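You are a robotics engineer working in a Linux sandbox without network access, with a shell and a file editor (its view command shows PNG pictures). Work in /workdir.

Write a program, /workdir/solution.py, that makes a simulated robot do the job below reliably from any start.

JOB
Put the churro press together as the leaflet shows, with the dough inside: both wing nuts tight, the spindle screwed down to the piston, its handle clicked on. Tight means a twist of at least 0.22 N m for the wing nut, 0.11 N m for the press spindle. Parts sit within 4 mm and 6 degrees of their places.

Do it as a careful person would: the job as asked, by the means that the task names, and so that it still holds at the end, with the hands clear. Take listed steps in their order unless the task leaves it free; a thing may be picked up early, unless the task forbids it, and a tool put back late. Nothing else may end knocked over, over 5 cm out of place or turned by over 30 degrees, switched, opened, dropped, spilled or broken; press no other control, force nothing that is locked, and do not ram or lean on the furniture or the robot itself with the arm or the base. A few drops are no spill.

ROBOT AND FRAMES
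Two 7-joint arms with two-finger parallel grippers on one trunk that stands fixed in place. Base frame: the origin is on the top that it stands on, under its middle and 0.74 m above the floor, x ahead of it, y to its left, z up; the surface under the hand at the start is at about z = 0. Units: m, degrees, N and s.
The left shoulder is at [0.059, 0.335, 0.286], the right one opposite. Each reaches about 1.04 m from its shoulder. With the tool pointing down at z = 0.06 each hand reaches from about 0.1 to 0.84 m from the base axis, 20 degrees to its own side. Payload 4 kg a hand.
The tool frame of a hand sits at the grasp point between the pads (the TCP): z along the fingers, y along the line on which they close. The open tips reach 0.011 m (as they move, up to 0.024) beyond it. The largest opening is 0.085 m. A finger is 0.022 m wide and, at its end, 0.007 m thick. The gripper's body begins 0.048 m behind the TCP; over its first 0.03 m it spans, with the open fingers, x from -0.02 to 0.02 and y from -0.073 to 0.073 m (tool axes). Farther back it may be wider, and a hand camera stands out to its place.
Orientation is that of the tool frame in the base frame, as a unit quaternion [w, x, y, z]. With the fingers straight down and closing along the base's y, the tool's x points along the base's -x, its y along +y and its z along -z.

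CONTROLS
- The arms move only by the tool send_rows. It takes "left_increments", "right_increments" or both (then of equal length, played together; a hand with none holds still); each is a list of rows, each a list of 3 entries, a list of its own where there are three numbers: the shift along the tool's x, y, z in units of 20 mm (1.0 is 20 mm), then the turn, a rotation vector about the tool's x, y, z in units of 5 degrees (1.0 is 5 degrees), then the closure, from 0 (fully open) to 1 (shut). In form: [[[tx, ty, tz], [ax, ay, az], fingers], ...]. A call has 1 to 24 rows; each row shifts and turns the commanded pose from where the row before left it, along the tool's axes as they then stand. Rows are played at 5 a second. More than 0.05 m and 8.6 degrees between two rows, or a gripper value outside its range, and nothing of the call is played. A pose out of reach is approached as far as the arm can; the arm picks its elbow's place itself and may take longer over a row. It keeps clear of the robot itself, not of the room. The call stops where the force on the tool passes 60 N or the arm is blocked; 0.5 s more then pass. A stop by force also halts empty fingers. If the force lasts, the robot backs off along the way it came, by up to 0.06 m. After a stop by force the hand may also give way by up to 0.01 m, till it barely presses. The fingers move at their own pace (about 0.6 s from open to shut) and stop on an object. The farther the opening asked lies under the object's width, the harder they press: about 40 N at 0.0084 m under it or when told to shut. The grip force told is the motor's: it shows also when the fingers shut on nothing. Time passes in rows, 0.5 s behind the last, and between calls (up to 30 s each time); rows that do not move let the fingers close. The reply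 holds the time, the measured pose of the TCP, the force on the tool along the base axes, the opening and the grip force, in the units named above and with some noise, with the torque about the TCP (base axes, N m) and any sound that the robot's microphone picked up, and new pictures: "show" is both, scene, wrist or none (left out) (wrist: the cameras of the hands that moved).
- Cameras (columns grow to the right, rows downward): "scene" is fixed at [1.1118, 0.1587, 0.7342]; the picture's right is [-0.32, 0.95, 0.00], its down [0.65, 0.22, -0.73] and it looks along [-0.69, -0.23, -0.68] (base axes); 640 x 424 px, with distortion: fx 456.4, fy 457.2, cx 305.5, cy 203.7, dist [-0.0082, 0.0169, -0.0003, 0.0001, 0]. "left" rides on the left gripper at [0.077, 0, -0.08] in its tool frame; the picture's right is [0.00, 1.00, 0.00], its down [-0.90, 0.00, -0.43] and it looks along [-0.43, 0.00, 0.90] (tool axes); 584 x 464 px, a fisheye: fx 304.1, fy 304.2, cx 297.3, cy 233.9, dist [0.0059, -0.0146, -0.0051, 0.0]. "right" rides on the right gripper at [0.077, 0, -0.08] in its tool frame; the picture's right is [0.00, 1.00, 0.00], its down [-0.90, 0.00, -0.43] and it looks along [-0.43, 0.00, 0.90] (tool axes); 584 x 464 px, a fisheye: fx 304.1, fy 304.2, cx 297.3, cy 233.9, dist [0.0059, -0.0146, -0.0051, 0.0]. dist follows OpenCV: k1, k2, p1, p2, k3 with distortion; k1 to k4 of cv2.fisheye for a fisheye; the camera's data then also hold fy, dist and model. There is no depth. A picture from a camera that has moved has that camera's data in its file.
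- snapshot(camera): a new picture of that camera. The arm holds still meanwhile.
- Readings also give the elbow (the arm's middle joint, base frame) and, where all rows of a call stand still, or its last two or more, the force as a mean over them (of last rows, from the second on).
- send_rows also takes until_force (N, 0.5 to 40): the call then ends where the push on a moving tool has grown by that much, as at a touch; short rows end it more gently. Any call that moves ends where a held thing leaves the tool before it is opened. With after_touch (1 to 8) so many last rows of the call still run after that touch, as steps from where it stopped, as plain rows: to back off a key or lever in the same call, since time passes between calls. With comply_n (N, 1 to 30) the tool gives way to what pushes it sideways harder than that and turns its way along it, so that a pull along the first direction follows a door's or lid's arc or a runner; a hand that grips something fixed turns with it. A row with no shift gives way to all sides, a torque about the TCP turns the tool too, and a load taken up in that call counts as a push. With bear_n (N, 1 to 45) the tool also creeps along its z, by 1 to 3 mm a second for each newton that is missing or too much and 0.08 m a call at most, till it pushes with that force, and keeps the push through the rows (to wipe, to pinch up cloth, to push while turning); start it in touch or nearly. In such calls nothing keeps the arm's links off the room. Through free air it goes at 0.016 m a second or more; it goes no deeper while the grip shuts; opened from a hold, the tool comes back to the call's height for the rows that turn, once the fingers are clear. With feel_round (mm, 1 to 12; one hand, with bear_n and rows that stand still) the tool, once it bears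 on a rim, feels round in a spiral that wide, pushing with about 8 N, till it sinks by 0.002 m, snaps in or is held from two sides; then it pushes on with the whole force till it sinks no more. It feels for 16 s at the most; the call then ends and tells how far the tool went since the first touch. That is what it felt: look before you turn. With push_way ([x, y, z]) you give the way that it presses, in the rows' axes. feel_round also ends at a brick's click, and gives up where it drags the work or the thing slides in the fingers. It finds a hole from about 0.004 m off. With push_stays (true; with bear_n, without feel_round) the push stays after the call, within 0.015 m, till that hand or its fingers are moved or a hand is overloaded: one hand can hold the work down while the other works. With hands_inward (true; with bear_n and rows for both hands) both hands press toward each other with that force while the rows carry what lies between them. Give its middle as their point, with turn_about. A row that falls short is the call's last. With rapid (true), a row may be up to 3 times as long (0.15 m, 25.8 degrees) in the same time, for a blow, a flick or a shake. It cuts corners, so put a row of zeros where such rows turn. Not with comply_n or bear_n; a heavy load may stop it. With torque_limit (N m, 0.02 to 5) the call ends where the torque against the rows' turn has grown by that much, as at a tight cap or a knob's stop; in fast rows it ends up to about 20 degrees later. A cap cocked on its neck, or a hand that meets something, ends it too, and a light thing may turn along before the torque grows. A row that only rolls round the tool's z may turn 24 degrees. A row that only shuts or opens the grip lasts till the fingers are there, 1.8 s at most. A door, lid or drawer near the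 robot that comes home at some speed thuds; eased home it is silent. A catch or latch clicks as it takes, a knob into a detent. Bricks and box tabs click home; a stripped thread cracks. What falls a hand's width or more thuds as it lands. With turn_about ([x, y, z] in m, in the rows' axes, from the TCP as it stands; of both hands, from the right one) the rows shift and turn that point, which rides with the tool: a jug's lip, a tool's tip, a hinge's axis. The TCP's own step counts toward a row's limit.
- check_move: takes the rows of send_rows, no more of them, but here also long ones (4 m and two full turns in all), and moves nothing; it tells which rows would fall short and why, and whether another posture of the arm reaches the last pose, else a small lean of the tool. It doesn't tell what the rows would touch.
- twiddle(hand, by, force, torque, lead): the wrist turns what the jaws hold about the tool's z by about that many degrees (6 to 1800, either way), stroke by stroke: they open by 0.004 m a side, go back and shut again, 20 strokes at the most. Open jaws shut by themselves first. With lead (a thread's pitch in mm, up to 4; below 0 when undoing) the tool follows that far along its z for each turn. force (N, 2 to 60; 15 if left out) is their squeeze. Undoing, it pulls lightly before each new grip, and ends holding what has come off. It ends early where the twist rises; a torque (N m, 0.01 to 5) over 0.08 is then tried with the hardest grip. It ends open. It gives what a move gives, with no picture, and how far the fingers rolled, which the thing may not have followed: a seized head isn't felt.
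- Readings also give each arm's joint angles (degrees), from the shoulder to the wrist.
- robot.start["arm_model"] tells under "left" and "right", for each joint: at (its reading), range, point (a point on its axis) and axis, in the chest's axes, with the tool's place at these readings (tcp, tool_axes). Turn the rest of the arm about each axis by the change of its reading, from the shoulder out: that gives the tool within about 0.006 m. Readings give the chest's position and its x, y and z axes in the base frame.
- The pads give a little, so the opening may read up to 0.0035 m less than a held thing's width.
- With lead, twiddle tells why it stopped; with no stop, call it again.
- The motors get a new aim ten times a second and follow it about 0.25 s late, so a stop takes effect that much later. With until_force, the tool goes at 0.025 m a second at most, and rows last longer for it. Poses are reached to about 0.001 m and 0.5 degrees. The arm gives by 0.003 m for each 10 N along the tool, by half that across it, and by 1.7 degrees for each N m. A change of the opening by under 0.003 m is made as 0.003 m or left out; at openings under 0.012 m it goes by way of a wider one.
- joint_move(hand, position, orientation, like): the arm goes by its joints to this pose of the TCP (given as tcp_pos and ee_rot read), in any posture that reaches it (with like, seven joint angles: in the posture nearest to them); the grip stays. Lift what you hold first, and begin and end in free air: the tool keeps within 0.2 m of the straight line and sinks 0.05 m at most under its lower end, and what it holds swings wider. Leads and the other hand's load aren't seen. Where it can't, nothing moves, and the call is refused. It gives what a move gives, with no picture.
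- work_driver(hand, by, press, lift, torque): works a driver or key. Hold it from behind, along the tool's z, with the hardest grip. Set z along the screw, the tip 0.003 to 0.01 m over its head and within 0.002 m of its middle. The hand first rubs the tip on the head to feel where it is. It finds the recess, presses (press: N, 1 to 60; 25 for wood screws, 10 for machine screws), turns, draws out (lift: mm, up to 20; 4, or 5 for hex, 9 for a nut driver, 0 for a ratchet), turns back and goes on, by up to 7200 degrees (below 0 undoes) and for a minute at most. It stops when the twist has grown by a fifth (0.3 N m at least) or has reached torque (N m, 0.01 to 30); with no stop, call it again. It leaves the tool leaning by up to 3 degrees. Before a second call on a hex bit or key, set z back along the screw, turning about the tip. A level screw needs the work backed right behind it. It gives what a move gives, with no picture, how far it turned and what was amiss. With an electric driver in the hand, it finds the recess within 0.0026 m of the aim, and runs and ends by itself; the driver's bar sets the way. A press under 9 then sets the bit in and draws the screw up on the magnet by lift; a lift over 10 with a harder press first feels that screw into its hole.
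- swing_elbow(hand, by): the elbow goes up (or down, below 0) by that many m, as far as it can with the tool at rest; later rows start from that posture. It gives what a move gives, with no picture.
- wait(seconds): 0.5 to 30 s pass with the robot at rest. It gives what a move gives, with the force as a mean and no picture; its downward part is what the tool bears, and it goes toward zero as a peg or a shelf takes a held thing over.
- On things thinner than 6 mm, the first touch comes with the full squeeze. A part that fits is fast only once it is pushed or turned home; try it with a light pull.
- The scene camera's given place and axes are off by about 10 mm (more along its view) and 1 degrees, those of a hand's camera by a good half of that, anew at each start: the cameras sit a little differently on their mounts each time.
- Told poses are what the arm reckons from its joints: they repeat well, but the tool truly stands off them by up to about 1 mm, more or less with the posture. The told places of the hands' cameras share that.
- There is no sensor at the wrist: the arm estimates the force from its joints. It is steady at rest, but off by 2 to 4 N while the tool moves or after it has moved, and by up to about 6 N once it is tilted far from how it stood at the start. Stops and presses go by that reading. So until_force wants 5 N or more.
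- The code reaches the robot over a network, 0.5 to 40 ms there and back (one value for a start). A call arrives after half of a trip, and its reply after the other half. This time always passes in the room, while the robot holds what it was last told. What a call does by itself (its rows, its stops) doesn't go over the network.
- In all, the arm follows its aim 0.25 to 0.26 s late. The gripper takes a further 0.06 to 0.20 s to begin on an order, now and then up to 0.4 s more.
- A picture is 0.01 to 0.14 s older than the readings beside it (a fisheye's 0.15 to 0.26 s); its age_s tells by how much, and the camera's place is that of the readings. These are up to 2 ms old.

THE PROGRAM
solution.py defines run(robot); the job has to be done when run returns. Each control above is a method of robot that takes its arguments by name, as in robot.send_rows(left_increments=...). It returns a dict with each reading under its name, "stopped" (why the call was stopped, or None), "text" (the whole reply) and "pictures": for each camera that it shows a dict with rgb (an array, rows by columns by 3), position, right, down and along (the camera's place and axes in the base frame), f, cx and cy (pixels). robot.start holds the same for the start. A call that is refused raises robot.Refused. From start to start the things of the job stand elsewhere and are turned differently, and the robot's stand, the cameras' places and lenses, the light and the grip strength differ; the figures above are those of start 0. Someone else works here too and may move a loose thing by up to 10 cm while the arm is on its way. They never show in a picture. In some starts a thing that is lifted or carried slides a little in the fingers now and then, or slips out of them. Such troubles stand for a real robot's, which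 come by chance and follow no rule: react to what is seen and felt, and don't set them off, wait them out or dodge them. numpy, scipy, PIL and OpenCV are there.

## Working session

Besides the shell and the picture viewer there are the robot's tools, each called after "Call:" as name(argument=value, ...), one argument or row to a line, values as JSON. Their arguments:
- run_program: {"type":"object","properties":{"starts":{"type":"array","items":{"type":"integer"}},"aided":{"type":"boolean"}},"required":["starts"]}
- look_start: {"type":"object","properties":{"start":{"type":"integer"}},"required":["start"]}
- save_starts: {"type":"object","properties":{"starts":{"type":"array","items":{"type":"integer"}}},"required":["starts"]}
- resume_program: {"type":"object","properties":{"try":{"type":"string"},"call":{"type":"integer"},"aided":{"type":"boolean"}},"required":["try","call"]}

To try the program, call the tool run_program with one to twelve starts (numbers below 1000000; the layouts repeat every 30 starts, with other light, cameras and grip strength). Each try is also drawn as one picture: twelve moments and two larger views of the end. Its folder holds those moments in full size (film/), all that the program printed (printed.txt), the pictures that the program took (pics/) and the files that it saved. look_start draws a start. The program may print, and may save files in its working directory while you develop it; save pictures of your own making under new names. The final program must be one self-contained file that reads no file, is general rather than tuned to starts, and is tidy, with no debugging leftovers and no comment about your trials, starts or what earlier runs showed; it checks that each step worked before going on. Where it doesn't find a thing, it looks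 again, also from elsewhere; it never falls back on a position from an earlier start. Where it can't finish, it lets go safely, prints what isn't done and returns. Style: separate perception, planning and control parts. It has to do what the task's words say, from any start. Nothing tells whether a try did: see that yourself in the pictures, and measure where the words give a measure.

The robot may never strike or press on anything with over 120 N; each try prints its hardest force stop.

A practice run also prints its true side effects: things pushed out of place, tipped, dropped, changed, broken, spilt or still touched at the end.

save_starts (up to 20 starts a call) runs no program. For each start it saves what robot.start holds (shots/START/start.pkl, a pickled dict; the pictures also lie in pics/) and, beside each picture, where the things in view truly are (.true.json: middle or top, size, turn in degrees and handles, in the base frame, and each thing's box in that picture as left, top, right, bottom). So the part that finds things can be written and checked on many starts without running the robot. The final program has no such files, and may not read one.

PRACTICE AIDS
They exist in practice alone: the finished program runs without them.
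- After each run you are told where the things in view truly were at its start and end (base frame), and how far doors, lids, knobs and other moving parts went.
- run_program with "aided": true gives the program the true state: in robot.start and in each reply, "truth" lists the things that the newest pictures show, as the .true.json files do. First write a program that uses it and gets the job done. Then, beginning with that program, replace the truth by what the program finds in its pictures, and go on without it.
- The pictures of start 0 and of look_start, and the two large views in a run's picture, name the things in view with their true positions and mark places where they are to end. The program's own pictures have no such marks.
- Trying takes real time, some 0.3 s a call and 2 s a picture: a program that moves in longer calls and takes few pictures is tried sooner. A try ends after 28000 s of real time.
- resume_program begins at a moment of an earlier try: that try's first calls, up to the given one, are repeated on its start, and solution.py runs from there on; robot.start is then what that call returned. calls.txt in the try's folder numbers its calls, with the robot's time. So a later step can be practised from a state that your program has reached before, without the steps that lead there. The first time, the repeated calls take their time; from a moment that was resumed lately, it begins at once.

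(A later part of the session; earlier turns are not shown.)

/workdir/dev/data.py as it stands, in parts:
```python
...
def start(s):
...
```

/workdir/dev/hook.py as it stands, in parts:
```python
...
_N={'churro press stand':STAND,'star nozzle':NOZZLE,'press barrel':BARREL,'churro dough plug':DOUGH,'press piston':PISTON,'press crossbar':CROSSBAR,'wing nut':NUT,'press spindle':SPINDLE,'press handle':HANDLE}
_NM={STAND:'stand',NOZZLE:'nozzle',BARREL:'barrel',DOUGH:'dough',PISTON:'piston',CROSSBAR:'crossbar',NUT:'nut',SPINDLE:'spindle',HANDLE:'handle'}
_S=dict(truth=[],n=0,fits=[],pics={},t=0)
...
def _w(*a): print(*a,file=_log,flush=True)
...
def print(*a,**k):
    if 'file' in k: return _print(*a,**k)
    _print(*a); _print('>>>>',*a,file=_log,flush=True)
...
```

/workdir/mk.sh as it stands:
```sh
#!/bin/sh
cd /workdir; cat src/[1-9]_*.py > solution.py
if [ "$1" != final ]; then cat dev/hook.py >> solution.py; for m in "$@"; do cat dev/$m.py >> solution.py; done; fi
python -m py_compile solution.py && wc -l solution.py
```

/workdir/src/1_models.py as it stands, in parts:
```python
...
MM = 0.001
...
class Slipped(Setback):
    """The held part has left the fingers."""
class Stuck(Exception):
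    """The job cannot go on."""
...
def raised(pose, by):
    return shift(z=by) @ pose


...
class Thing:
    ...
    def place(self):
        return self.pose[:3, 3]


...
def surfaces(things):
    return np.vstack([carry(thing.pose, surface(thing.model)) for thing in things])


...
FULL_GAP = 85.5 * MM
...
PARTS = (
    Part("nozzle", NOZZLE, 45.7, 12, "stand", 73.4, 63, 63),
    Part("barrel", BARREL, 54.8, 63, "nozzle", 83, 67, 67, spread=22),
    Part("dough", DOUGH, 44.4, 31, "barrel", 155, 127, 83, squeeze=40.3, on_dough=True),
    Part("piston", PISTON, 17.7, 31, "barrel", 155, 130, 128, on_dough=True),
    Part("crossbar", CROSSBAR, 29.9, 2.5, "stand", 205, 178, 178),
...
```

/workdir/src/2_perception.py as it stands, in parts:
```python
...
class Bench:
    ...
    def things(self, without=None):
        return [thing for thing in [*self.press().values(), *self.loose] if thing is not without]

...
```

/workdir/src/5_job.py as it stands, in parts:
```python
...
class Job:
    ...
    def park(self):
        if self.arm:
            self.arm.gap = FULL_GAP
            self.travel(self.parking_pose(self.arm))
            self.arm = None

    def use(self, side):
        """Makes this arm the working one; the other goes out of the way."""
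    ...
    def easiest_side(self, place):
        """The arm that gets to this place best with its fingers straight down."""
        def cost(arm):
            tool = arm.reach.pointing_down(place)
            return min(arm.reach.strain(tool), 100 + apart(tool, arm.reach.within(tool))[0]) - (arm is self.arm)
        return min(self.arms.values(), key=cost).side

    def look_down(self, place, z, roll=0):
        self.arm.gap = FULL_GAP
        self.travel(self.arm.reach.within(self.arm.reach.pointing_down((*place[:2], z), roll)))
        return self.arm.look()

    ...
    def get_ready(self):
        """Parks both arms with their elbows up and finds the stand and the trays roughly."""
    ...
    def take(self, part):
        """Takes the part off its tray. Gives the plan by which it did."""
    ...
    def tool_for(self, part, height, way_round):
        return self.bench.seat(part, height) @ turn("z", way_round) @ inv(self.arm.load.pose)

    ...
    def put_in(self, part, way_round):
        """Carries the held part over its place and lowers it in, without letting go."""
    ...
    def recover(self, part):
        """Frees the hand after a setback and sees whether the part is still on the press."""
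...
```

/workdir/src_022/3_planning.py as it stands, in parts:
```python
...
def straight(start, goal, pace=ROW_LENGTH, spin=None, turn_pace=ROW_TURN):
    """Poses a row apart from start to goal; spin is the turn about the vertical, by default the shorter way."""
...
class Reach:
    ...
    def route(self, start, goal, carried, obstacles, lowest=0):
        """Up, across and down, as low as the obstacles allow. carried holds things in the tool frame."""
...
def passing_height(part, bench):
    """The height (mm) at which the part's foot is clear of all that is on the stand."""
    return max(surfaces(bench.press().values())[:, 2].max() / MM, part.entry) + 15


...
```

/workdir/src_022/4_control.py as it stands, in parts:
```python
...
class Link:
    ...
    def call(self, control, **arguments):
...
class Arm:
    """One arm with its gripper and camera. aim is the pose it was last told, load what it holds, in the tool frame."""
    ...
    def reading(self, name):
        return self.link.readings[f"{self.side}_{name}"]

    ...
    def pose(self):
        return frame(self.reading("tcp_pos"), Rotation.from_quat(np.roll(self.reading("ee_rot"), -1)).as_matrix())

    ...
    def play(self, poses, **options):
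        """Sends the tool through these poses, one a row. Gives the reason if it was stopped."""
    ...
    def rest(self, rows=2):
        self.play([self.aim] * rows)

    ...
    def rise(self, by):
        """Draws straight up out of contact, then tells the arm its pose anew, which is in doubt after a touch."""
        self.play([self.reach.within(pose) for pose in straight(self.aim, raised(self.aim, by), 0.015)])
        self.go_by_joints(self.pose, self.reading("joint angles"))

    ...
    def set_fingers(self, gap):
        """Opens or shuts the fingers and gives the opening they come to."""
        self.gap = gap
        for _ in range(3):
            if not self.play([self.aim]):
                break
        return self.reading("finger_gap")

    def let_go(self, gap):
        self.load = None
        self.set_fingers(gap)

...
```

Call:
run_program(
  starts=[3],
  aided=true,
)

```text
start 3: the program ran to its end; ended at 57 s after 26 calls; force stops 0; side effects: none; picture: runs/024_start3/film.png
truly, at the start (base frame, m): churro press stand middle [0.541, 0.035, 0.103], turned 96.0 degrees; star nozzle middle [0.6, -0.17, 0.014], turned 90.0 degrees; press barrel middle [0.45, -0.285, 0.048], turned 90.0 degrees; churro dough plug middle [0.6, -0.285, 0.027], turned 90.0 degrees; press piston middle [0.45, -0.17, 0.028], turned 90.0 degrees; press crossbar middle [0.54, 0.256, 0.011], turned 88.0 degrees; wing nut middle [0.624, 0.219, 0.014], turned 88.0 degrees; wing nut middle [0.627, 0.319, 0.014], turned 88.0 degrees; press spindle middle [0.453, 0.354, 0.04], turned 88.0 degrees; press handle middle [0.455, 0.244, 0.014], turned 88.0 degrees; churro press tray middle [0.525, -0.23, 0.006], turned 90.0 degrees; churro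 press tray middle [0.531, 0.281, 0.013], turned 88.0 degrees; leaflet middle [0.226, -0.044, 0.133], turned 90.0 degrees
truly, at the end (base frame, m): churro press stand middle [0.541, 0.035, 0.103], turned 96.0 degrees; star nozzle middle [0.6, -0.17, 0.014], turned 90.0 degrees; press barrel middle [0.45, -0.285, 0.048], turned 90.0 degrees; churro dough plug middle [0.6, -0.285, 0.027], turned 90.0 degrees; press piston middle [0.45, -0.17, 0.028], turned 90.0 degrees; press crossbar middle [0.54, 0.256, 0.011], turned 88.0 degrees; wing nut middle [0.624, 0.219, 0.014], turned 88.0 degrees; wing nut middle [0.627, 0.319, 0.014], turned 88.0 degrees; press spindle middle [0.453, 0.354, 0.04], turned 88.0 degrees; press handle middle [0.455, 0.244, 0.014], turned 88.0 degrees; leaflet middle [0.226, -0.044, 0.133], turned 90.0 degrees
left None [-1.5, 29.1, -3.1, 114.8, -90.1, 88.0, 143.8] [0.2641, 0.341, 0.654] [0.0002 0.    ] [-1.2, 5.0, -1.9]
right None [-24.2, 31.0, -13.6, 112.2, -76.0, 92.0, 51.9] [0.254, -0.423, 0.6468] [0.0005 0.2807] [0.2, -0.7, 2.8]
CHECK every row is in reach ['stopped', 'text', 'every row is in reach', 'truth', 'pictures']
  -> None [450. -16. 399.] [0.001  0.3801] [0.9, -1.2, 3.5]
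left None [14.8, 13.4, 0.5, 89.1, -46.6, 71.3, 88.9] [0.1559, 0.3102, 0.6952] [0.0005 0.3333] [-0.8, 2.1, -3.4]
right None [-23.5, 13.6, -36.3, 77.7, -36.2, 82.8, -9.5] [0.1441, -0.374, 0.6962] [0.0005 0.242 ] [-0.3, -1.4, 1.0]
CHECK every row is in reach ['stopped', 'text', 'every row is in reach', 'truth', 'pictures']
  -> None [450. -12. 412.] [0.0007 0.242 ] [-0.9, -1.7, 1.2]
```

```bash
cd /workdir; ls runs/024_start3/pics | grep png; python - <<'E'
import cv2,glob,numpy as np
fs=sorted(glob.glob('/workdir/runs/024_start3/pics/*.png'))[-6:]
ims=[cv2.resize(cv2.imread(f),(480,360)) for f in fs]
cv2.imwrite('/workdir/pics/t.png',np.vstack([np.hstack(ims[:3]),np.hstack(ims[3:])]))
E
```

```text
000_left.png
000_right.png
000_scene.png
007_scene.png
013_right.png
017_scene.png
018_right.png
019_left.png
031_scene.png
032_right.png
033_left.png
```

View /workdir/pics/t.png

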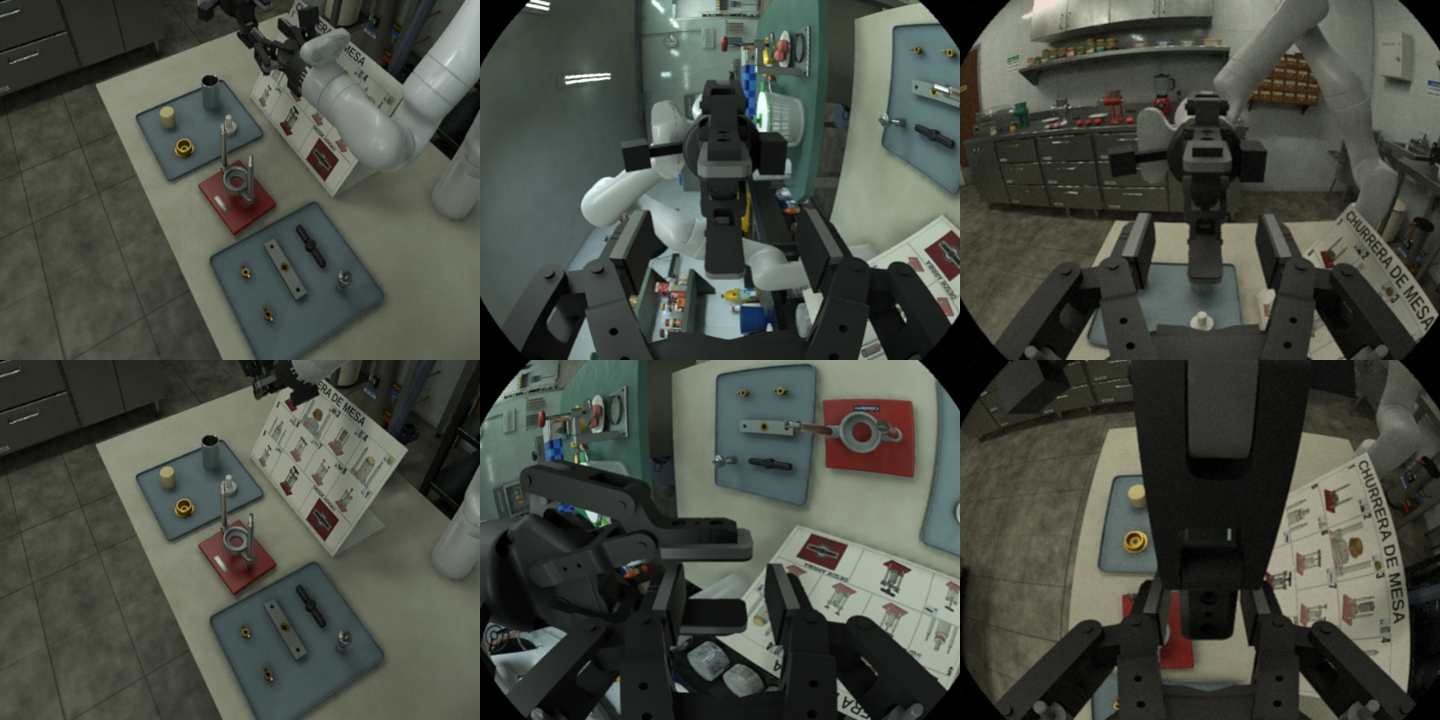

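```bash
cd /workdir; cat > dev/inject.py <<'E'


# ---- practice only: opens the fingers at a given row of a carry ----
_play0=Arm.play
def _play(self,poses,**o):
    k=_S.get('drop')
    if k is None or not self.load or o: return _play0(self,poses,**o)
    if k>=len(poses): _S['drop']=k-len(poses); return _play0(self,poses,**o)
    _S['drop']=None; poses=poses[:k+3]
    while len(poses)>24: _play0(self,poses[:10]); poses=poses[10:]; k-=10
    rows=self.rows(poses); self.gap=min(FULL_GAP,self.reading('finger_gap')+0.02)
    for r in list(rows.values())[0][k:]: r[2]=float(np.clip(1-self.gap/FULL_GAP,0,1))
    self.link.call('send_rows',**rows); self.aim=poses[-1]; self.rest(3); _w('      DROP at',(poses[min(k,len(poses)-1)][:3,3]*1e3).round())
    raise Slipped('it was dropped for practice')
Arm.play=_play
E
cat > dev/x2.py <<'E'


for _p in PARTS: object.__setattr__(_p,'guide','stand')
def _run0(robot):
    job=Job(robot); job.get_ready(); rng=np.random.default_rng(int(robot.start['pictures']['scene']['rgb'].sum())); out=[]
    def png(p): return dict(p,rgb=cv2.imencode('.png',p['rgb'])[1])
    def scene():
        r=job.link.call('snapshot',camera='scene'); return png(r['pictures']['scene']),r['truth']
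    first=scene()[0]
    for part in PARTS:
        try:
            plan=job.take(part); before=scene()[0]; origin=job.taken_from[:3,3]
            n=len(job.arm.reach.route(job.arm.aim,job.tool_for(part,passing_height(part,job.bench)+10,plan.way_round),[job.arm.load],surfaces(job.bench.things())))
            _S['drop']=int(rng.integers(1,n+2+(8 if part.entry<100 else 2))); row=_S['drop']
            job.put_in(part,plan.way_round)
            job.arm.let_go(FULL_GAP); print(part.name,'NOT DROPPED')
        except Slipped: pass
        except (Setback,Stuck) as e:
            print(part.name,'skip',e); _S['drop']=None; job.recover(part); continue
        at=job.arm.pose[:3,3]; job.arm.load=None; job.arm.rise(0.05); job.park(); after,truth=scene()
        tr=[t for t in truth if _N.get(t['name']) is part.model]
        known=[t.place[:2] for t in job.bench.loose if t.model is part.model]+[o['truth']['centre'][:2] for o in out if o['truth'] and o['model']==_NM[part.model]]
        t=max(tr,key=lambda t:min([norm(np.subtract(k,t['centre'][:2])) for k in known] or [1]),default=None)
        rec=dict(model=_NM[part.model],first=first,before=before,after=after,truth=t,at=at,origin=origin,views=[],all=truth)
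        if t and t['centre'][2]>-0.05:
            try:
                job.use(job.easiest_side((*t['centre'][:2],0.2))); c=np.array(t['centre'][:2])+rng.normal(0,0.01,2)
                for z,roll in((0.27,0),(0.17,60),(0.17,-60)):
                    if norm(c-job.bench.stand.place[:2])<0.19: z=0.25
                    v=job.look_down(c,z,roll); rec['views'].append(dict(pic=png(v.picture),hand=v.hand.pose,mount=v.camera.mount,white=v.camera.white))
                tr=[u for u in _S['truth'] if u['name']==t['name']]
                if tr: rec['truth']=t=min(tr,key=lambda u:norm(np.subtract(u['centre'],t['centre'])))
            except (Setback,Stuck) as e: print('  look',e)
        rec['bench']=[(_NM[x.model],x.pose) for x in job.bench.things()]; rec['trays']=job.bench.trays; out.append(rec)
        _w('RES',part.name,f'row {row}/{n}',(at*1e3).round(),t and (t['centre'],t['tilt'],'to stand %.2f'%norm(t['centre'][:2]-job.bench.stand.place[:2])))
        pickle.dump(out,open('drops.pkl','wb'))
E
./mk.sh inject x2
```

```text
1549 solution.py
```

Call:
run_program(
  starts=[1,3,8,24,26,28,29,20],
  aided=true,
)

```text
start 1: the program ran to its end; ended at 405 s after 232 calls; force stops 0; side effects: cp die was dropped, not set down; cp yoke was dropped, not set down; cp spindle was dropped, not set down; cp dough was dropped, not set down; picture: runs/025_start1/film.png
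truly, at the start (base frame, m): churro press stand middle [0.512, -0.048, 0.103], turned -52.0 degrees; star nozzle middle [0.375, -0.191, 0.014], turned 45.0 degrees; press barrel middle [0.187, -0.166, 0.048], turned 45.0 degrees; churro dough plug middle [0.293, -0.272, 0.027], turned 45.0 degrees; press piston middle [0.269, -0.085, 0.028], turned 45.0 degrees; press crossbar middle [0.631, 0.157, 0.011], turned 42.0 degrees; wing nut middle [0.661, 0.07, 0.014], turned 42.0 degrees; wing nut middle [0.736, 0.136, 0.014], turned 42.0 degrees; press spindle middle [0.642, 0.287, 0.04], turned 42.0 degrees; press handle middle [0.563, 0.211, 0.014], turned 42.0 degrees; leaflet middle [0.291, 0.269, 0.133], turned 41.0 degrees; churro press tray middle [0.279, -0.18, 0.006], turned 45.0 degrees; churro press tray middle [0.643, 0.181, 0.013], turned 42.0 degrees
truly, at the end (base frame, m): churro press stand middle [0.511, -0.048, 0.103], turned -52.0 degrees; star nozzle middle [0.511, -0.049, 0.073], turned 117.0 degrees; press barrel middle [0.511, -0.05, 0.111], turned 105.0 degrees; churro dough plug middle [0.401, -0.232, 0.026], turned 78.0 degrees; press piston middle [0.33, -0.107, 0.028], turned -18.0 degrees; press crossbar middle [0.614, 0.104, 0.011], turned -38.0 degrees; wing nut middle [0.477, -0.005, 0.209], turned -37.0 degrees; wing nut middle [0.718, 0.155, 0.012], turned 43.0 degrees; press spindle middle [0.511, -0.05, 0.114], turned 51.0 degrees; press handle middle [0.562, 0.211, 0.014], turned 42.0 degrees; churro press tray middle [0.643, 0.181, 0.013], turned 42.0 degrees; leaflet middle [0.291, 0.269, 0.133], turned 41.0 degrees

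start 3: the program ran to its end; ended at 415 s after 239 calls; force stops 0; side effects: cp dough was dropped, not set down; cp die was dropped, not set down; cp yoke was dropped, not set down; cp barrel was dropped, not set down; picture: runs/025_start3/film.png
truly, at the start (base frame, m): churro press stand middle [0.541, 0.035, 0.103], turned 96.0 degrees; star nozzle middle [0.6, -0.17, 0.014], turned 90.0 degrees; press barrel middle [0.45, -0.285, 0.048], turned 90.0 degrees; churro dough plug middle [0.6, -0.285, 0.027], turned 90.0 degrees; press piston middle [0.45, -0.17, 0.028], turned 90.0 degrees; press crossbar middle [0.54, 0.256, 0.011], turned 88.0 degrees; wing nut middle [0.624, 0.219, 0.014], turned 88.0 degrees; wing nut middle [0.627, 0.319, 0.014], turned 88.0 degrees; press spindle middle [0.453, 0.354, 0.04], turned 88.0 degrees; press handle middle [0.455, 0.244, 0.014], turned 88.0 degrees; churro press tray middle [0.525, -0.23, 0.006], turned 90.0 degrees; churro press tray middle [0.531, 0.281, 0.013], turned 88.0 degrees; leaflet middle [0.226, -0.044, 0.133], turned 90.0 degrees
truly, at the end (base frame, m): churro press stand middle [0.541, 0.035, 0.103], turned 96.0 degrees; star nozzle middle [0.541, 0.035, 0.073], turned 125.0 degrees; press barrel middle [0.631, 0.165, 0.053], turned 146.0 degrees; churro dough plug middle [0.344, 0.052, 0.022], turned 91.0 degrees; press piston middle [0.438, -0.189, 0.028], turned 88.0 degrees; press crossbar middle [0.388, 0.03, 0.015], turned 79.0 degrees; wing nut middle [0.624, 0.219, 0.014], turned 88.0 degrees; wing nut middle [0.597, 0.26, 0.012], turned 159.0 degrees; press spindle middle [0.415, 0.358, 0.024], turned 86.0 degrees; press handle middle [0.463, -0.042,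 0.021], turned -123.0 degrees; leaflet middle [0.226, -0.044, 0.133], turned 90.0 degrees; churro press tray middle [0.525, -0.23, 0.006], turned 90.0 degrees; churro press tray middle [0.53, 0.282, 0.013], turned 88.0 degrees

start 8: the program ran to its end; ended at 378 s after 223 calls; force stops 0; side effects: cp dough broken; picture: runs/025_start8/film.png
truly, at the start (base frame, m): churro press stand middle [0.464, 0.072, 0.103], turned 55.0 degrees; star nozzle middle [0.615, -0.05, 0.014], turned 135.0 degrees; press barrel middle [0.59, -0.237, 0.048], turned 135.0 degrees; churro dough plug middle [0.696, -0.131, 0.027], turned 135.0 degrees; press piston middle [0.509, -0.156, 0.028], turned 135.0 degrees; press crossbar middle [0.294, 0.234, 0.011], turned 133.0 degrees; wing nut middle [0.38, 0.265, 0.014], turned 133.0 degrees; wing nut middle [0.312, 0.339, 0.014], turned 133.0 degrees; press spindle middle [0.163, 0.243, 0.04], turned 133.0 degrees; press handle middle [0.241, 0.165, 0.014], turned 133.0 degrees; leaflet middle [0.278, -0.256, 0.133], turned 138.0 degrees; churro press tray middle [0.269, 0.245, 0.013], turned 133.0 degrees; churro press tray middle [0.605, -0.145, 0.006], turned 135.0 degrees
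truly, at the end (base frame, m): churro press stand middle [0.464, 0.072, 0.103], turned 55.0 degrees; star nozzle middle [0.464, 0.073, 0.073], turned 130.0 degrees; press barrel middle [0.593, -0.231, 0.048], turned 139.0 degrees; churro dough plug middle [0.694, -0.131, 0.027], turned 135.0 degrees; press piston middle [0.503, -0.14, 0.028], turned 147.0 degrees; press crossbar middle [0.202, 0.26, 0.011], turned 132.0 degrees; wing nut middle [0.463, 0.159, 0.025], turned 66.0 degrees; wing nut middle [0.31, 0.334, 0.014], turned 136.0 degrees; press spindle middle [0.554, -0.009, 0.018], turned 43.0 degrees; press handle middle [0.243, 0.164, 0.014], turned 132.0 degrees; churro press tray middle [0.269, 0.245, 0.013], turned 133.0 degrees; burger press plunger middle [-0.021, 0.643, 0.302], slid to -0.0 (shut 0.0, open 0.085); leaflet middle [0.278, -0.256, 0.133], turned 138.0 degrees
truly, parts that move: burger press plunger slides from 0 (shut) to 85 (open) mm: -0 at the start, -0 to -0 on the way, -0 at the end
crossbar skip it is not where it was

start 24: the program ran to its end; ended at 392 s after 228 calls; force stops 0; side effects: cp handle on the floor; cp spindle was dropped, not set down; cp die was dropped, not set down; cp barrel was dropped, not set down; cp yoke was dropped, not set down; picture: runs/025_start24/film.png
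truly, at the start (base frame, m): churro press stand middle [0.481, -0.023, 0.103], turned 43.0 degrees; star nozzle middle [0.375, -0.191, 0.014], turned 45.0 degrees; press barrel middle [0.187, -0.166, 0.048], turned 45.0 degrees; churro dough plug middle [0.293, -0.272, 0.027], turned 45.0 degrees; press piston middle [0.269, -0.085, 0.028], turned 45.0 degrees; press crossbar middle [0.647, 0.155, 0.011], turned 40.0 degrees; wing nut middle [0.675, 0.067, 0.014], turned 40.0 degrees; wing nut middle [0.751, 0.132, 0.014], turned 40.0 degrees; press spindle middle [0.661, 0.285, 0.04], turned 40.0 degrees; press handle middle [0.58, 0.21, 0.014], turned 40.0 degrees; leaflet middle [0.253, 0.22, 0.133], turned 46.0 degrees; churro press tray middle [0.279, -0.18, 0.006], turned 45.0 degrees; churro press tray middle [0.659, 0.178, 0.013], turned 40.0 degrees
truly, at the end (base frame, m): churro press stand middle [0.481, -0.023, 0.103], turned 43.0 degrees; star nozzle middle [0.377, -0.185, 0.014], turned 49.0 degrees; press barrel middle [0.355, -0.139, 0.032], turned 129.0 degrees; churro dough plug middle [0.299, -0.273, 0.027], turned 45.0 degrees; press piston middle [0.348, -0.038, 0.031], turned 61.0 degrees; press crossbar middle [0.451, 0.094, 0.017], turned 99.0 degrees; wing nut middle [0.521, 0.014, 0.209], turned -28.0 degrees; wing nut middle [0.627, -0.079, 0.008], turned 127.0 degrees; press spindle middle [0.48, -0.023, 0.051], turned -12.0 degrees; press handle middle [0.268, -0.21, -0.73], turned 28.0 degrees

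start 26: the program ran to its end; ended at 410 s after 236 calls; force stops 0; side effects: cp barrel was dropped, not set down; cp dough was dropped, not set down; cp spindle was dropped, not set down; cp yoke was dropped, not set down; picture: runs/025_start26/film.png
truly, at the start (base frame, m): churro press stand middle [0.441, -0.034, 0.103], turned 47.0 degrees; star nozzle middle [0.339, -0.226, 0.014], turned 45.0 degrees; press barrel middle [0.152, -0.202, 0.048], turned 45.0 degrees; churro dough plug middle [0.258, -0.308, 0.027], turned 45.0 degrees; press piston middle [0.233, -0.12, 0.028], turned 45.0 degrees; press crossbar middle [0.594, 0.12, 0.011], turned 45.0 degrees; wing nut middle [0.629, 0.035, 0.014], turned 45.0 degrees; wing nut middle [0.7, 0.106, 0.014], turned 45.0 degrees; press spindle middle [0.598, 0.251, 0.04], turned 45.0 degrees; press handle middle [0.523, 0.17, 0.014], turned 45.0 degrees; leaflet middle [0.224, 0.19, 0.133], turned 45.0 degrees; churro press tray middle [0.605, 0.145, 0.013], turned 45.0 degrees; churro press tray middle [0.244, -0.216, 0.006], turned 45.0 degrees
truly, at the end (base frame, m): churro press stand middle [0.441, -0.034, 0.103], turned 47.0 degrees; star nozzle middle [0.441, -0.033, 0.073], turned 34.0 degrees; press barrel middle [0.15, -0.204, 0.048], turned 39.0 degrees; churro dough plug middle [0.322, -0.069, 0.022], turned -134.0 degrees; press piston middle [0.22, -0.149, 0.028], turned 93.0 degrees; press crossbar middle [0.432, 0.113, 0.028], turned 90.0 degrees; wing nut middle [0.505, 0.036, 0.01], turned -42.0 degrees; wing nut middle [0.404, -0.074, 0.209], turned -42.0 degrees; press spindle middle [0.515, -0.232, 0.013], turned 40.0 degrees; press handle middle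 [0.441, -0.033, 0.219], turned 48.0 degrees; churro press tray middle [0.604, 0.145, 0.013], turned 45.0 degrees; leaflet middle [0.224, 0.19, 0.133], turned 45.0 degrees; churro press tray middle [0.244, -0.216, 0.006], turned 45.0 degrees
  look the left hand fell short by 1 mm and 36 degrees

start 28: the program ran to its end; ended at 416 s after 232 calls; force stops 0; side effects: cp barrel was dropped, not set down; cp die was dropped, not set down; cp spindle was dropped, not set down; cp yoke was dropped, not set down; picture: runs/025_start28/film.png
truly, at the start (base frame, m): churro press stand middle [0.51, -0.04, 0.103], turned 49.0 degrees; star nozzle middle [0.375, -0.191, 0.014], turned 45.0 degrees; press barrel middle [0.187, -0.166, 0.048], turned 45.0 degrees; churro dough plug middle [0.293, -0.272, 0.027], turned 45.0 degrees; press piston middle [0.269, -0.085, 0.028], turned 45.0 degrees; press crossbar middle [0.629, 0.155, 0.011], turned 45.0 degrees; wing nut middle [0.665, 0.071, 0.014], turned 45.0 degrees; wing nut middle [0.735, 0.141, 0.014], turned 45.0 degrees; press spindle middle [0.633, 0.286, 0.04], turned 45.0 degrees; press handle middle [0.559, 0.205, 0.014], turned 45.0 degrees; leaflet middle [0.23, 0.224, 0.133], turned 52.0 degrees; churro press tray middle [0.64, 0.18, 0.013], turned 45.0 degrees; churro press tray middle [0.279, -0.18, 0.006], turned 45.0 degrees
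truly, at the end (base frame, m): churro press stand middle [0.51, -0.04, 0.103], turned 49.0 degrees; star nozzle middle [0.617, -0.023, 0.019], turned 76.0 degrees; press barrel middle [0.372, 0.173, 0.028], turned 49.0 degrees; churro dough plug middle [0.293, -0.274, 0.027], turned 45.0 degrees; press piston middle [0.149, -0.378, 0.017], turned 179.0 degrees; press crossbar middle [0.627, 0.156, 0.011], turned 44.0 degrees; wing nut middle [0.467, -0.045, 0.023], turned 81.0 degrees; wing nut middle [0.735, 0.142, 0.014], turned 45.0 degrees; press spindle middle [0.514, -0.041, 0.05], turned 45.0 degrees; press handle middle [0.558, 0.204, 0.014], turned 47.0 degrees; churro press tray middle [0.639, 0.18, 0.013], turned 45.0 degrees; leaflet middle [0.229, 0.224, 0.133], turned 52.0 degrees

start 29: the program ran to its end; ended at 397 s after 229 calls; force stops 0; side effects: cp spindle was dropped, not set down; cp barrel was dropped, not set down; cp dough was dropped, not set down; cp die was dropped, not set down; cp yoke was dropped, not set down; picture: runs/025_start29/film.png
truly, at the start (base frame, m): churro press stand middle [0.525, 0.025, 0.103], turned 90.0 degrees; star nozzle middle [0.6, -0.17, 0.014], turned 90.0 degrees; press barrel middle [0.45, -0.285, 0.048], turned 90.0 degrees; churro dough plug middle [0.6, -0.285, 0.027], turned 90.0 degrees; press piston middle [0.45, -0.17, 0.028], turned 90.0 degrees; press crossbar middle [0.559, 0.254, 0.011], turned 85.0 degrees; wing nut middle [0.641, 0.212, 0.014], turned 85.0 degrees; wing nut middle [0.65, 0.311, 0.014], turned 85.0 degrees; press spindle middle [0.478, 0.357, 0.04], turned 85.0 degrees; press handle middle [0.473, 0.247, 0.014], turned 85.0 degrees;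 churro press tray middle [0.552, 0.28, 0.013], turned 85.0 degrees; leaflet middle [0.205, -0.05, 0.133], turned 83.0 degrees; churro press tray middle [0.525, -0.23, 0.006], turned 90.0 degrees
truly, at the end (base frame, m): churro press stand middle [0.525, 0.025, 0.103], turned 90.0 degrees; star nozzle middle [0.591, -0.145, 0.014], turned 100.0 degrees; press barrel middle [0.523, 0.018, 0.112], turned 134.0 degrees; churro dough plug middle [0.661, -0.07, 0.023], turned -29.0 degrees; press crossbar middle [0.545, 0.155, 0.018], turned 93.0 degrees; wing nut middle [0.64, 0.17, 0.012], turned 56.0 degrees; wing nut middle [0.65, 0.311, 0.014], turned 85.0 degrees; press spindle middle [0.525, 0.008, 0.11], turned 128.0 degrees; press handle middle [0.488, 0.188, 0.019], turned 86.0 degrees; churro press tray middle [0.552, 0.28, 0.013], turned 85.0 degrees; leaflet middle [0.205, -0.05, 0.133], turned 83.0 degrees
truly, parts that move: salad spinner basket turns from 0 (shut) to 360 (open) degrees: -0 at the start, -0 to -0 on the way, -0 at the end; salad spinner lid turns from 0 (shut) to 105 (open) degrees: -0 at the start, -0 to -0 on the way, -0 at the end

start 20: the program ran to its end; ended at 366 s after 210 calls; force stops 0; side effects: cp die was dropped, not set down; cp yoke was dropped, not set down; cp spindle was dropped, not set down; picture: runs/025_start20/film.png
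truly, at the start (base frame, m): churro press stand middle [0.602, -0.081, 0.103], turned -82.0 degrees; star nozzle middle [0.6, -0.27, 0.014], turned 90.0 degrees; press barrel middle [0.45, -0.385, 0.048], turned 90.0 degrees; churro dough plug middle [0.6, -0.385, 0.027], turned 90.0 degrees; press piston middle [0.45, -0.27, 0.028], turned 90.0 degrees; press crossbar middle [0.563, 0.153, 0.011], turned 88.0 degrees; wing nut middle [0.647, 0.115, 0.014], turned 88.0 degrees; wing nut middle [0.65, 0.215, 0.014], turned 88.0 degrees; press spindle middle [0.476, 0.25, 0.04], turned 88.0 degrees; press handle middle [0.477, 0.14, 0.014], turned 88.0 degrees; churro press tray middle [0.525, -0.33, 0.006], turned 90.0 degrees; churro press tray middle [0.554, 0.178, 0.013], turned 88.0 degrees; leaflet middle [0.205, -0.036, 0.133], turned 86.0 degrees
truly, at the end (base frame, m): churro press stand middle [0.602, -0.081, 0.103], turned -82.0 degrees; press barrel middle [0.603, -0.081, 0.111], turned -167.0 degrees; churro dough plug middle [0.643, -0.363, 0.026], turned 120.0 degrees; press piston middle [0.336, -0.039, 0.017], turned 69.0 degrees; press crossbar middle [0.481, 0.082, 0.016], turned -47.0 degrees; wing nut middle [0.668, 0.086, 0.012], turned 129.0 degrees; wing nut middle [0.65, 0.215, 0.014], turned 88.0 degrees; press spindle middle [0.476, 0.25, 0.04], turned 77.0 degrees; press handle middle [0.488, 0.141, 0.014], turned 111.0 degrees; churro press tray middle [0.554, 0.178, 0.013], turned 88.0 degrees; salad spinner lid middle [0.355, 0.705, 0.255], turned to -0.0 degrees (shut 0.0, open 105.0); leaflet middle [0.205, -0.036, 0.133], turned 86.0 degrees; salad spinner basket middle [0.35, 0.705, 0.169], turned to -0.0 degrees (shut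 0.0, open 360.0); salad spinner middle [0.341, 0.705, 0.187], turned 90.0 degrees; small glass middle [0.12, 0.65, 0.17], turned 90.0 degrees; measuring jug middle [0.133, 0.736, 0.195], turned 110.0 degrees
truly, parts that move: salad spinner basket turns from 0 (shut) to 360 (open) degrees: -0 at the start, -0 to -0 on the way, -0 at the end; burger press plunger slides from 0 (shut) to 85 (open) mm: -0 at the start, -0 to -0 on the way, -0 at the end; salad spinner lid turns from 0 (shut) to 105 (open) degrees: -0 at the start, -0 to -0 on the way, -0 at the end
second wing nut skip it is not where it was
handle skip the fingers met something on their way down
```

```bash
cd /workdir; for p in nozzle barrel dough piston crossbar "wing nut" spindle handle; do grep -h "^RES.*$p" runs/025_*/log.txt | cut -c5-; done; grep -n "RES barrel" -A32 runs/025_start8/log.txt | grep -v "fit " | cut -c1-200; grep -n "fell short" -B3 runs/025_start26/log.txt | cut -c1-220
```

```text
nozzle row 16/16 [512. -47. 262.] ([0.512, -0.048, 0.073], 0, 'to stand 0.00')
nozzle row 15/14 [601. -80. 263.] ([0.602, -0.08, 0.073], 0, 'to stand 0.00')
nozzle row 6/17 [ 406. -139.  262.] ([0.377, -0.185, 0.014], 0, 'to stand 0.19')
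nozzle row 20/13 [440. -33. 120.] ([0.441, -0.034, 0.073], 0, 'to stand 0.00')
nozzle row 16/19 [507. -40. 263.] ([0.617, -0.023, 0.019], 150, 'to stand 0.11')
nozzle row 6/15 [572. -97. 264.] ([0.591, -0.145, 0.014], 0, 'to stand 0.18')
nozzle row 19/13 [543.  36. 146.] ([0.541, 0.035, 0.073], 0, 'to stand 0.00')
nozzle row 14/12 [464.  72. 253.] ([0.464, 0.073, 0.073], 0, 'to stand 0.00')
barrel row 25/16 [510. -47. 179.] ([0.511, -0.048, 0.111], 0, 'to stand 0.00')
barrel row 29/20 [601. -81. 177.] ([0.603, -0.081, 0.111], 0, 'to stand 0.00')
barrel row 8/24 [ 274. -123.  310.] ([0.355, -0.139, 0.031], 90, 'to stand 0.17')
barrel row 3/16 [ 152. -200.  311.] ([0.151, -0.204, 0.048], 0, 'to stand 0.34')
barrel row 17/19 [510. -39. 312.] ([0.372, 0.173, 0.028], 90, 'to stand 0.25')
barrel row 14/15 [525.  26. 311.] ([0.524, 0.019, 0.112], 21, 'to stand 0.01')
barrel row 19/16 [542.  35. 302.] ([0.632, 0.165, 0.053], 167, 'to stand 0.16')
barrel row 1/16 [ 590. -237.  236.] ([0.593, -0.231, 0.048], 0, 'to stand 0.33')
dough row 7/16 [ 390. -172.  280.] ([0.401, -0.232, 0.026], 90, 'to stand 0.21')
dough row 3/20 [ 599. -385.  282.] ([0.643, -0.363, 0.026], 90, 'to stand 0.28')
dough row 1/15 [ 297. -272.  207.] ([0.299, -0.273, 0.027], 0, 'to stand 0.31')
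dough row 9/16 [ 379. -126.  282.] ([0.321, -0.068, 0.022], 90, 'to stand 0.12')
dough row 1/21 [ 290. -273.  206.] ([0.293, -0.274, 0.027], 0, 'to stand 0.32')
dough row 12/15 [524.  26. 280.] ([0.661, -0.07, 0.023], 180, 'to stand 0.16')
dough row 15/16 [540.  35. 280.] ([0.385, 0.048, 0.022], 90, 'to stand 0.16')
dough row 2/18 [ 696. -131.  244.] ([0.694, -0.131, 0.027], 0, 'to stand 0.31')
piston row 10/14 [511. -49. 284.] ([0.33, -0.107, 0.028], 0, 'to stand 0.19')
piston row 19/22 [601. -81. 283.] ([0.336, -0.039, 0.017], 112, 'to stand 0.27')
piston row 7/13 [409. -36. 284.] ([0.348, -0.038, 0.031], 29, 'to stand 0.13')
piston row 7/13 [372. -62. 284.] ([0.22, -0.149, 0.028], 0, 'to stand 0.25')
piston row 7/14 [406. -60. 284.] ([0.149, -0.378, 0.017], 112, 'to stand 0.50')
piston row 20/19 [527.  26. 284.] ([0.525, 0.027, 0.089], 22, 'to stand 0.00')
piston row 4/13 [ 465. -136.  282.] ([0.438, -0.189, 0.028], 0, 'to stand 0.25')
piston row 6/16 [494. -80. 283.] ([0.503, -0.14, 0.028], 0, 'to stand 0.22')
crossbar row 15/19 [510. -50. 256.] ([0.614, 0.104, 0.011], 0, 'to stand 0.18')
crossbar row 9/13 [601. -75. 258.] ([0.493, 0.096, 0.027], 13, 'to stand 0.21')
crossbar row 11/14 [481. -24. 256.] ([0.451, 0.094, 0.017], 172, 'to stand 0.12')
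crossbar row 25/30 [447. -26. 256.] ([0.432, 0.113, 0.028], 87, 'to stand 0.15')
crossbar row 3/13 [627. 155. 256.] ([0.628, 0.156, 0.011], 0, 'to stand 0.23')
crossbar row 8/13 [530.  63. 256.] ([0.545, 0.155, 0.018], 6, 'to stand 0.13')
crossbar row 12/13 [540.  36. 256.] ([0.388, 0.03, 0.015], 90, 'to stand 0.15')
first wing nut row 2/17 [732. 134. 220.] ([0.718, 0.155, 0.012], 128, 'to stand 0.29')
second wing nut row 17/14 [477.  -4. 248.] ([0.477, -0.005, 0.209], 0, 'to stand 0.05')
first wing nut row 6/14 [628.  15. 260.] ([0.671, 0.091, 0.012], 128, 'to stand 0.18')
first wing nut row 18/16 [521.  14. 248.] ([0.521, 0.014, 0.209], 0, 'to stand 0.05')
second wing nut row 12/18 [491. -21. 260.] ([0.627, -0.079, 0.008], 90, 'to stand 0.16')
first wing nut row 12/18 [506.  12. 257.] ([0.505, 0.036, 0.01], 0, 'to stand 0.09')
second wing nut row 19/19 [403. -73. 258.] ([0.404, -0.074, 0.209], 0, 'to stand 0.05')
first wing nut row 4/18 [652.  63. 259.] ([0.666, 0.067, 0.014], 0, 'to stand 0.19')
second wing nut row 14/18 [473. -82. 257.] ([0.467, -0.045, 0.023], 90, 'to stand 0.04')
first wing nut row 7/15 [584. 145. 258.] ([0.614, 0.18, 0.014], 0, 'to stand 0.18')
second wing nut row 3/13 [616. 181. 257.] ([0.64, 0.17, 0.012], 128, 'to stand 0.18')
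first wing nut row 1/16 [628. 319. 182.] ([0.624, 0.219, 0.014], 0, 'to stand 0.20')
second wing nut row 6/15 [598. 234. 256.] ([0.597, 0.26, 0.012], 90, 'to stand 0.23')
first wing nut row 13/19 [475. 141. 257.] ([0.463, 0.159, 0.025], 0, 'to stand 0.09')
second wing nut row 5/16 [339. 268. 257.] ([0.31, 0.334, 0.014], 0, 'to stand 0.30')
spindle row 16/17 [511. -47. 297.] ([0.511, -0.05, 0.114], 26, 'to stand 0.00')
spindle row 4/16 [485. 221. 301.] ([0.476, 0.25, 0.04], 0, 'to stand 0.35')
spindle row 18/16 [481. -23. 286.] ([0.481, -0.024, 0.051], 9, 'to stand 0.00')
spindle row 14/16 [440. -34. 300.] ([0.515, -0.232, 0.013], 78, 'to stand 0.21')
spindle row 16/16 [511. -38. 298.] ([0.514, -0.041, 0.05], 22, 'to stand 0.00')
spindle row 15/16 [525.  24. 296.] ([0.525, 0.008, 0.11], 24, 'to stand 0.02')
spindle row 2/16 [454. 354. 260.] ([0.415, 0.358, 0.024], 105, 'to stand 0.35')
spindle row 14/16 [463.  72. 298.] ([0.554, -0.009, 0.018], 99, 'to stand 0.12')
handle row 1/20 [562. 211. 183.] ([0.562, 0.211, 0.014], 0, 'to stand 0.26')
handle row 13/15 [476. -26. 302.] ([0.268, -0.21, -0.73], 0, 'to stand 0.28')
handle row 16/14 [441. -34. 290.] ([0.441, -0.033, 0.219], 5, 'to stand 0.00')
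handle row 6/15 [544. 135. 299.] ([0.558, 0.204, 0.014], 0, 'to stand 0.25')
handle row 8/14 [508.  99. 299.] ([0.488, 0.188, 0.019], 5, 'to stand 0.17')
handle row 12/14 [540.  34. 299.] ([0.463, -0.042, 0.021], 16, 'to stand 0.11')
handle row 3/18 [241. 164. 262.] ([0.243, 0.164, 0.014], 0, 'to stand 0.24')
129:RES barrel row 1/16 [ 590. -237.  236.] ([0.593, -0.231, 0.048], 0, 'to stand 0.33')
130-      PLAN dough right lean 0 yaw 135 way 165 cost 0.2 at [ 696. -131.    4.]
131-74 t143 R follow._play.play 8  p[696.5, -131.4, 149.8] y135 J7 -54 J3 22 e0.51 F[-0.5, -1.1, -0.3] T-0.11 g68.4/0.0  
132-75 t144 R _run0.take.raise_elbow swing_elbow  p[696.6, -131.4, 150.1] y135 J7 -59 J3 9 e0.51 F[-1.0, 0.1, -1.0] T-0.13 g68.4/0.1  
133-76 snapshot right take.look
136-      PLAN dough right lean 0 yaw 135 way 165 cost 0.3 at [ 697. -131.    4.]
137-77 t146 R follow._play.play 4  p[696.7, -131.2, 83.3] y135 J7 -58 J3 9 e0.49 F[-0.1, 0.4, -0.6] T-0.06 g68.4/0.1  
138-78 snapshot right take.look
140-79 t148 R follow._play.play 3  p[697.2, -131.4, 77.3] y135 J7 -58 J3 9 e0.49 F[-0.8, -0.6, 0.3] T0.02 g68.4/0.0  
141-80 t149 R lower._play.play 6 until_force=8 p[696.8, -131.1, 57.4] y135 J7 -58 J3 9 e0.48 F[0.6, -1.3, 0.6] T-0.1 g68.4/0.1  
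142-81 t151 R set_fingers._play.play 1  p[696.0, -130.9, 56.1] y135 J7 -58 J3 9 e0.48 F[0.6, -1.1, 0.4] T-0.04 g40.4/0.0 stopped in row 1 (right hand): the held thing left the tool; the commanded pose
143-82 t152 R set_fingers._play.play 1  p[696.1, -131.0, 56.3] y135 J7 -58 J3 9 e0.48 F[0.6, -1.2, 0.5] T-0.05 g40.4/0.4 stopped in row 1 (right hand): the held thing left the tool; the commanded pose
144-83 t153 R set_fingers._play.play 1  p[696.3, -131.2, 56.8] y135 J7 -58 J3 9 e0.48 F[1.1, -1.2, -0.6] T-0.03 g40.4/0.8  
145-84 t154 R rest._play.play 2  p[696.4, -131.2, 57.2] y135 J7 -58 J3 9 e0.48 F[0.9, -1.3, -0.3] T-0.03 g40.4/0.6  
146-85 snapshot right take.look
149-86 snapshot scene 
150-87 t156 R travel.follow._play 5  p[696.0, -131.7, 245.2] y135 J7 -60 J3 9 e0.52 F[-1.3, -0.6, -0.2] T-0.13 g60.4/0.0  
151-88 t157 R rest._play.play 3  p[696.2, -131.2, 244.4] y135 J7 -60 J3 9 e0.52 F[-1.1, -0.5, 0.3] T-0.07 g60.4/0.1  
152-      DROP at [ 696. -131.  169.]
153-89 t158 R rise._play.play 4  p[681.6, -136.0, 294.5] y135 J7 -60 J3 9 e0.53 F[-0.1, 0.0, -0.4] T-0.07 g60.4/0.1  
154-90 t159 R _run0.rise.go_by_joints joint_move  p[681.2, -135.5, 294.8] y135 J7 -60 J3 9 e0.53 F[-0.1, 0.1, -0.1] T-0.05 g60.4/0.1  
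155-91 t164 R follow._play.play 21  p[269.7, -509.6, 420.5] y140 J7 -3 J3 26 e0.70 F[-0.7, -0.4, -1.0] T-0.2 g85.2/0.1  
156-92 snapshot scene 
157-93 t169 R follow._play.play 22  p[689.6, -128.0, 269.6] y-162 J7 1 J3 2 e0.51 F[-1.0, -0.2, -0.9] T-0.13 g85.2/0.0  
158-94 snapshot right look_down.look
159-95 t172 R follow._play.play 14  p[689.4, -128.2, 169.7] y-102 J7 59 J3 -5 e0.52 F[-1.0, -0.3, -0.3] T-0.14 g85.2/0.1  
160-96 snapshot right look_down.look
161-97 t176 R follow._play.play 19  p[689.5, -128.7, 169.8] y138 J7 -53 J3 18 e0.52 F[-0.2, -0.6, 0.8] T-0.06 g85.2/0.1  
107-63 t120 L follow._play.play 14  p[145.7, -194.3, 169.9] y159 J7 -63 J3 -6 e0.62 F[-1.5, -0.7, 0.7] T0.04 g84.8/0.1  
108-64 snapshot left look_down.look
109-65 t123 L follow._play.play 19  p[145.4, -194.2, 170.1] y75 J7 10 J3 -27 e0.61 F[-1.6, -0.6, -0.3] T0.01 g84.8/0.1  
110:>>>>   look the left hand fell short by 1 mm and 36 degrees
```

```bash
cd /workdir; sed -n 139,148p runs/025_start8/log.txt | cut -c1-330; echo; grep -h -A3 "take.lower.*g68\|lower._play.*g68" runs/02[235]_*/log.txt | grep "g40\|g41\|g39" | sed 's/.* F\[/F[/' | cut -c1-90 | awk '{print $5,$6,$7,$8,$9}' | paste - - | head -40; python dev/v.py 025_start8 78:dough 85:dough 022_start8 65:dough
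```

```text
      fit _run0.take dough q0.99 at[696.9, -131.5, 4.6] h0.0 tilt0.2 moved[0.1, -0.2, 0.3] err[-0.0, -0.5] z0.6 yaw0.0 ttilt0
79 t148 R follow._play.play 3  p[697.2, -131.4, 77.3] y135 J7 -58 J3 9 e0.49 F[-0.8, -0.6, 0.3] T0.02 g68.4/0.0  
80 t149 R lower._play.play 6 until_force=8 p[696.8, -131.1, 57.4] y135 J7 -58 J3 9 e0.48 F[0.6, -1.3, 0.6] T-0.1 g68.4/0.1  
81 t151 R set_fingers._play.play 1  p[696.0, -130.9, 56.1] y135 J7 -58 J3 9 e0.48 F[0.6, -1.1, 0.4] T-0.04 g40.4/0.0 stopped in row 1 (right hand): the held thing left the tool; the commanded pose is now the measured one 
82 t152 R set_fingers._play.play 1  p[696.1, -131.0, 56.3] y135 J7 -58 J3 9 e0.48 F[0.6, -1.2, 0.5] T-0.05 g40.4/0.4 stopped in row 1 (right hand): the held thing left the tool; the commanded pose is now the measured one 
83 t153 R set_fingers._play.play 1  p[696.3, -131.2, 56.8] y135 J7 -58 J3 9 e0.48 F[1.1, -1.2, -0.6] T-0.03 g40.4/0.8  
84 t154 R rest._play.play 2  p[696.4, -131.2, 57.2] y135 J7 -58 J3 9 e0.48 F[0.9, -1.3, -0.3] T-0.03 g40.4/0.6  
85 snapshot right take.look
      fit take.see_load dough q0.58 at[695.9, -132.5, 4.7] h135.0 tilt0.3 moved[0.0, 1.3, 0.0] err[-1.0, -1.5] z0.7 yaw0.0 ttilt0
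      fit take.see_load dough q0.68 at[697.1, -130.0, 3.6] h135.0 tilt0.6 moved[0.9, -1.3, -1.1] err[-0.1, 0.8] z-0.4 yaw0.0 ttilt0

g41.6/3.2    	g41.6/2.9    
g41.0/3.1    	g41.0/3.4    
g41.2/2.7    	g41.2/2.7    
g41.1/2.8    	g41.1/3.6    
g40.9/3.1    	g40.9/2.7    
g39.6/4.4    	g39.6/5.0    
g40.7/3.2    	g40.7/3.6    
g40.7/2.8    	g41.1/2.6    
g40.8/3.4    	g40.8/3.5    
g40.8/3.7    	g41.1/3.2    
g41.2/3.3    	g40.7/3.8    
g40.7/3.5    	g39.6/6.4    
g39.6/6.8    	g40.7/3.0    
g40.7/3.1    	g40.3/4.7    
g40.3/3.8    	g41.3/2.8    
g41.3/3.0    	g41.1/2.3    
g40.7/3.4    	g40.4/0.0 stopped in row 1
g40.4/0.4 stopped in row 1	g40.4/0.8    
```

View /workdir/pics/t.png

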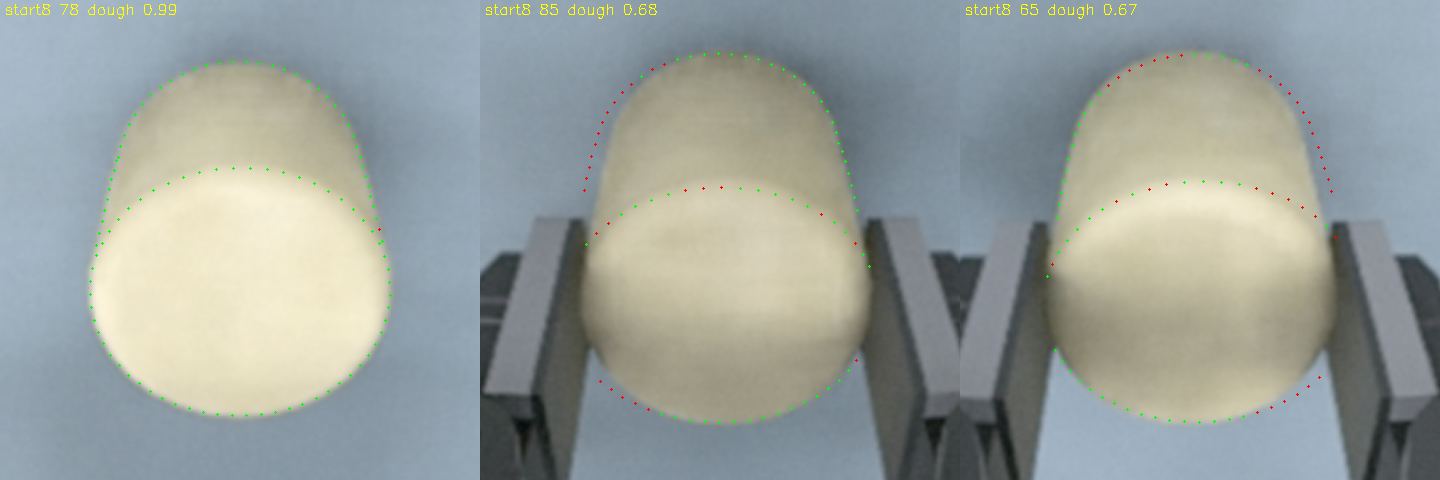

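```bash
cd /workdir; cat > dev/x3.py <<'E'


def _grip(self,part):
    arm=self.arm; out=[]
    for target in (44.5,44,43.5,43,42.5,42,41.5,41):
        for rep in range(2):
            arm.set_fingers(0.0684 if rep else (target+4)*MM); arm.rest(); pre=arm.reading('finger_gap'); arm.set_fingers(target*MM); g0,f0=arm.reading('finger_gap'),arm.reading('grasp_force'); arm.rest()
            out.append(f"{'far ' if rep else 'near'} {pre*1e3:.1f}>{g0*1e3:.1f}/{f0} {arm.reading('finger_gap')*1e3:.1f}/{arm.reading('grasp_force')}")
            if not rep and target<43.6:
                a=arm.aim; arm.play(straight(a,raised(a,0.02),0.01)); arm.rest(); t=[t for t in job_truth(self) if 'dough' in t['name']][0]; out[-1]+=f" lift z{t['foot_top_z'][0]}"
                arm.play(straight(arm.aim,a,0.01)); arm.rest()
            if not rep: arm.set_fingers(0.05)
        print(target,*out,sep=' | '); out=[]
    arm.set_fingers(0.068); arm.rise(0.05); raise Stuck('end')
def job_truth(job): return job.link.call('snapshot',camera=job.arm.side)['truth']
Job.grip=_grip
def _run0(robot):
    job=Job(robot); job.get_ready(); p=PARTS[2]; object.__setattr__(p,'guide','stand')
    with suppress(Stuck): job.take(p)
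E
./mk.sh x3
```

```text
1517 solution.py
```

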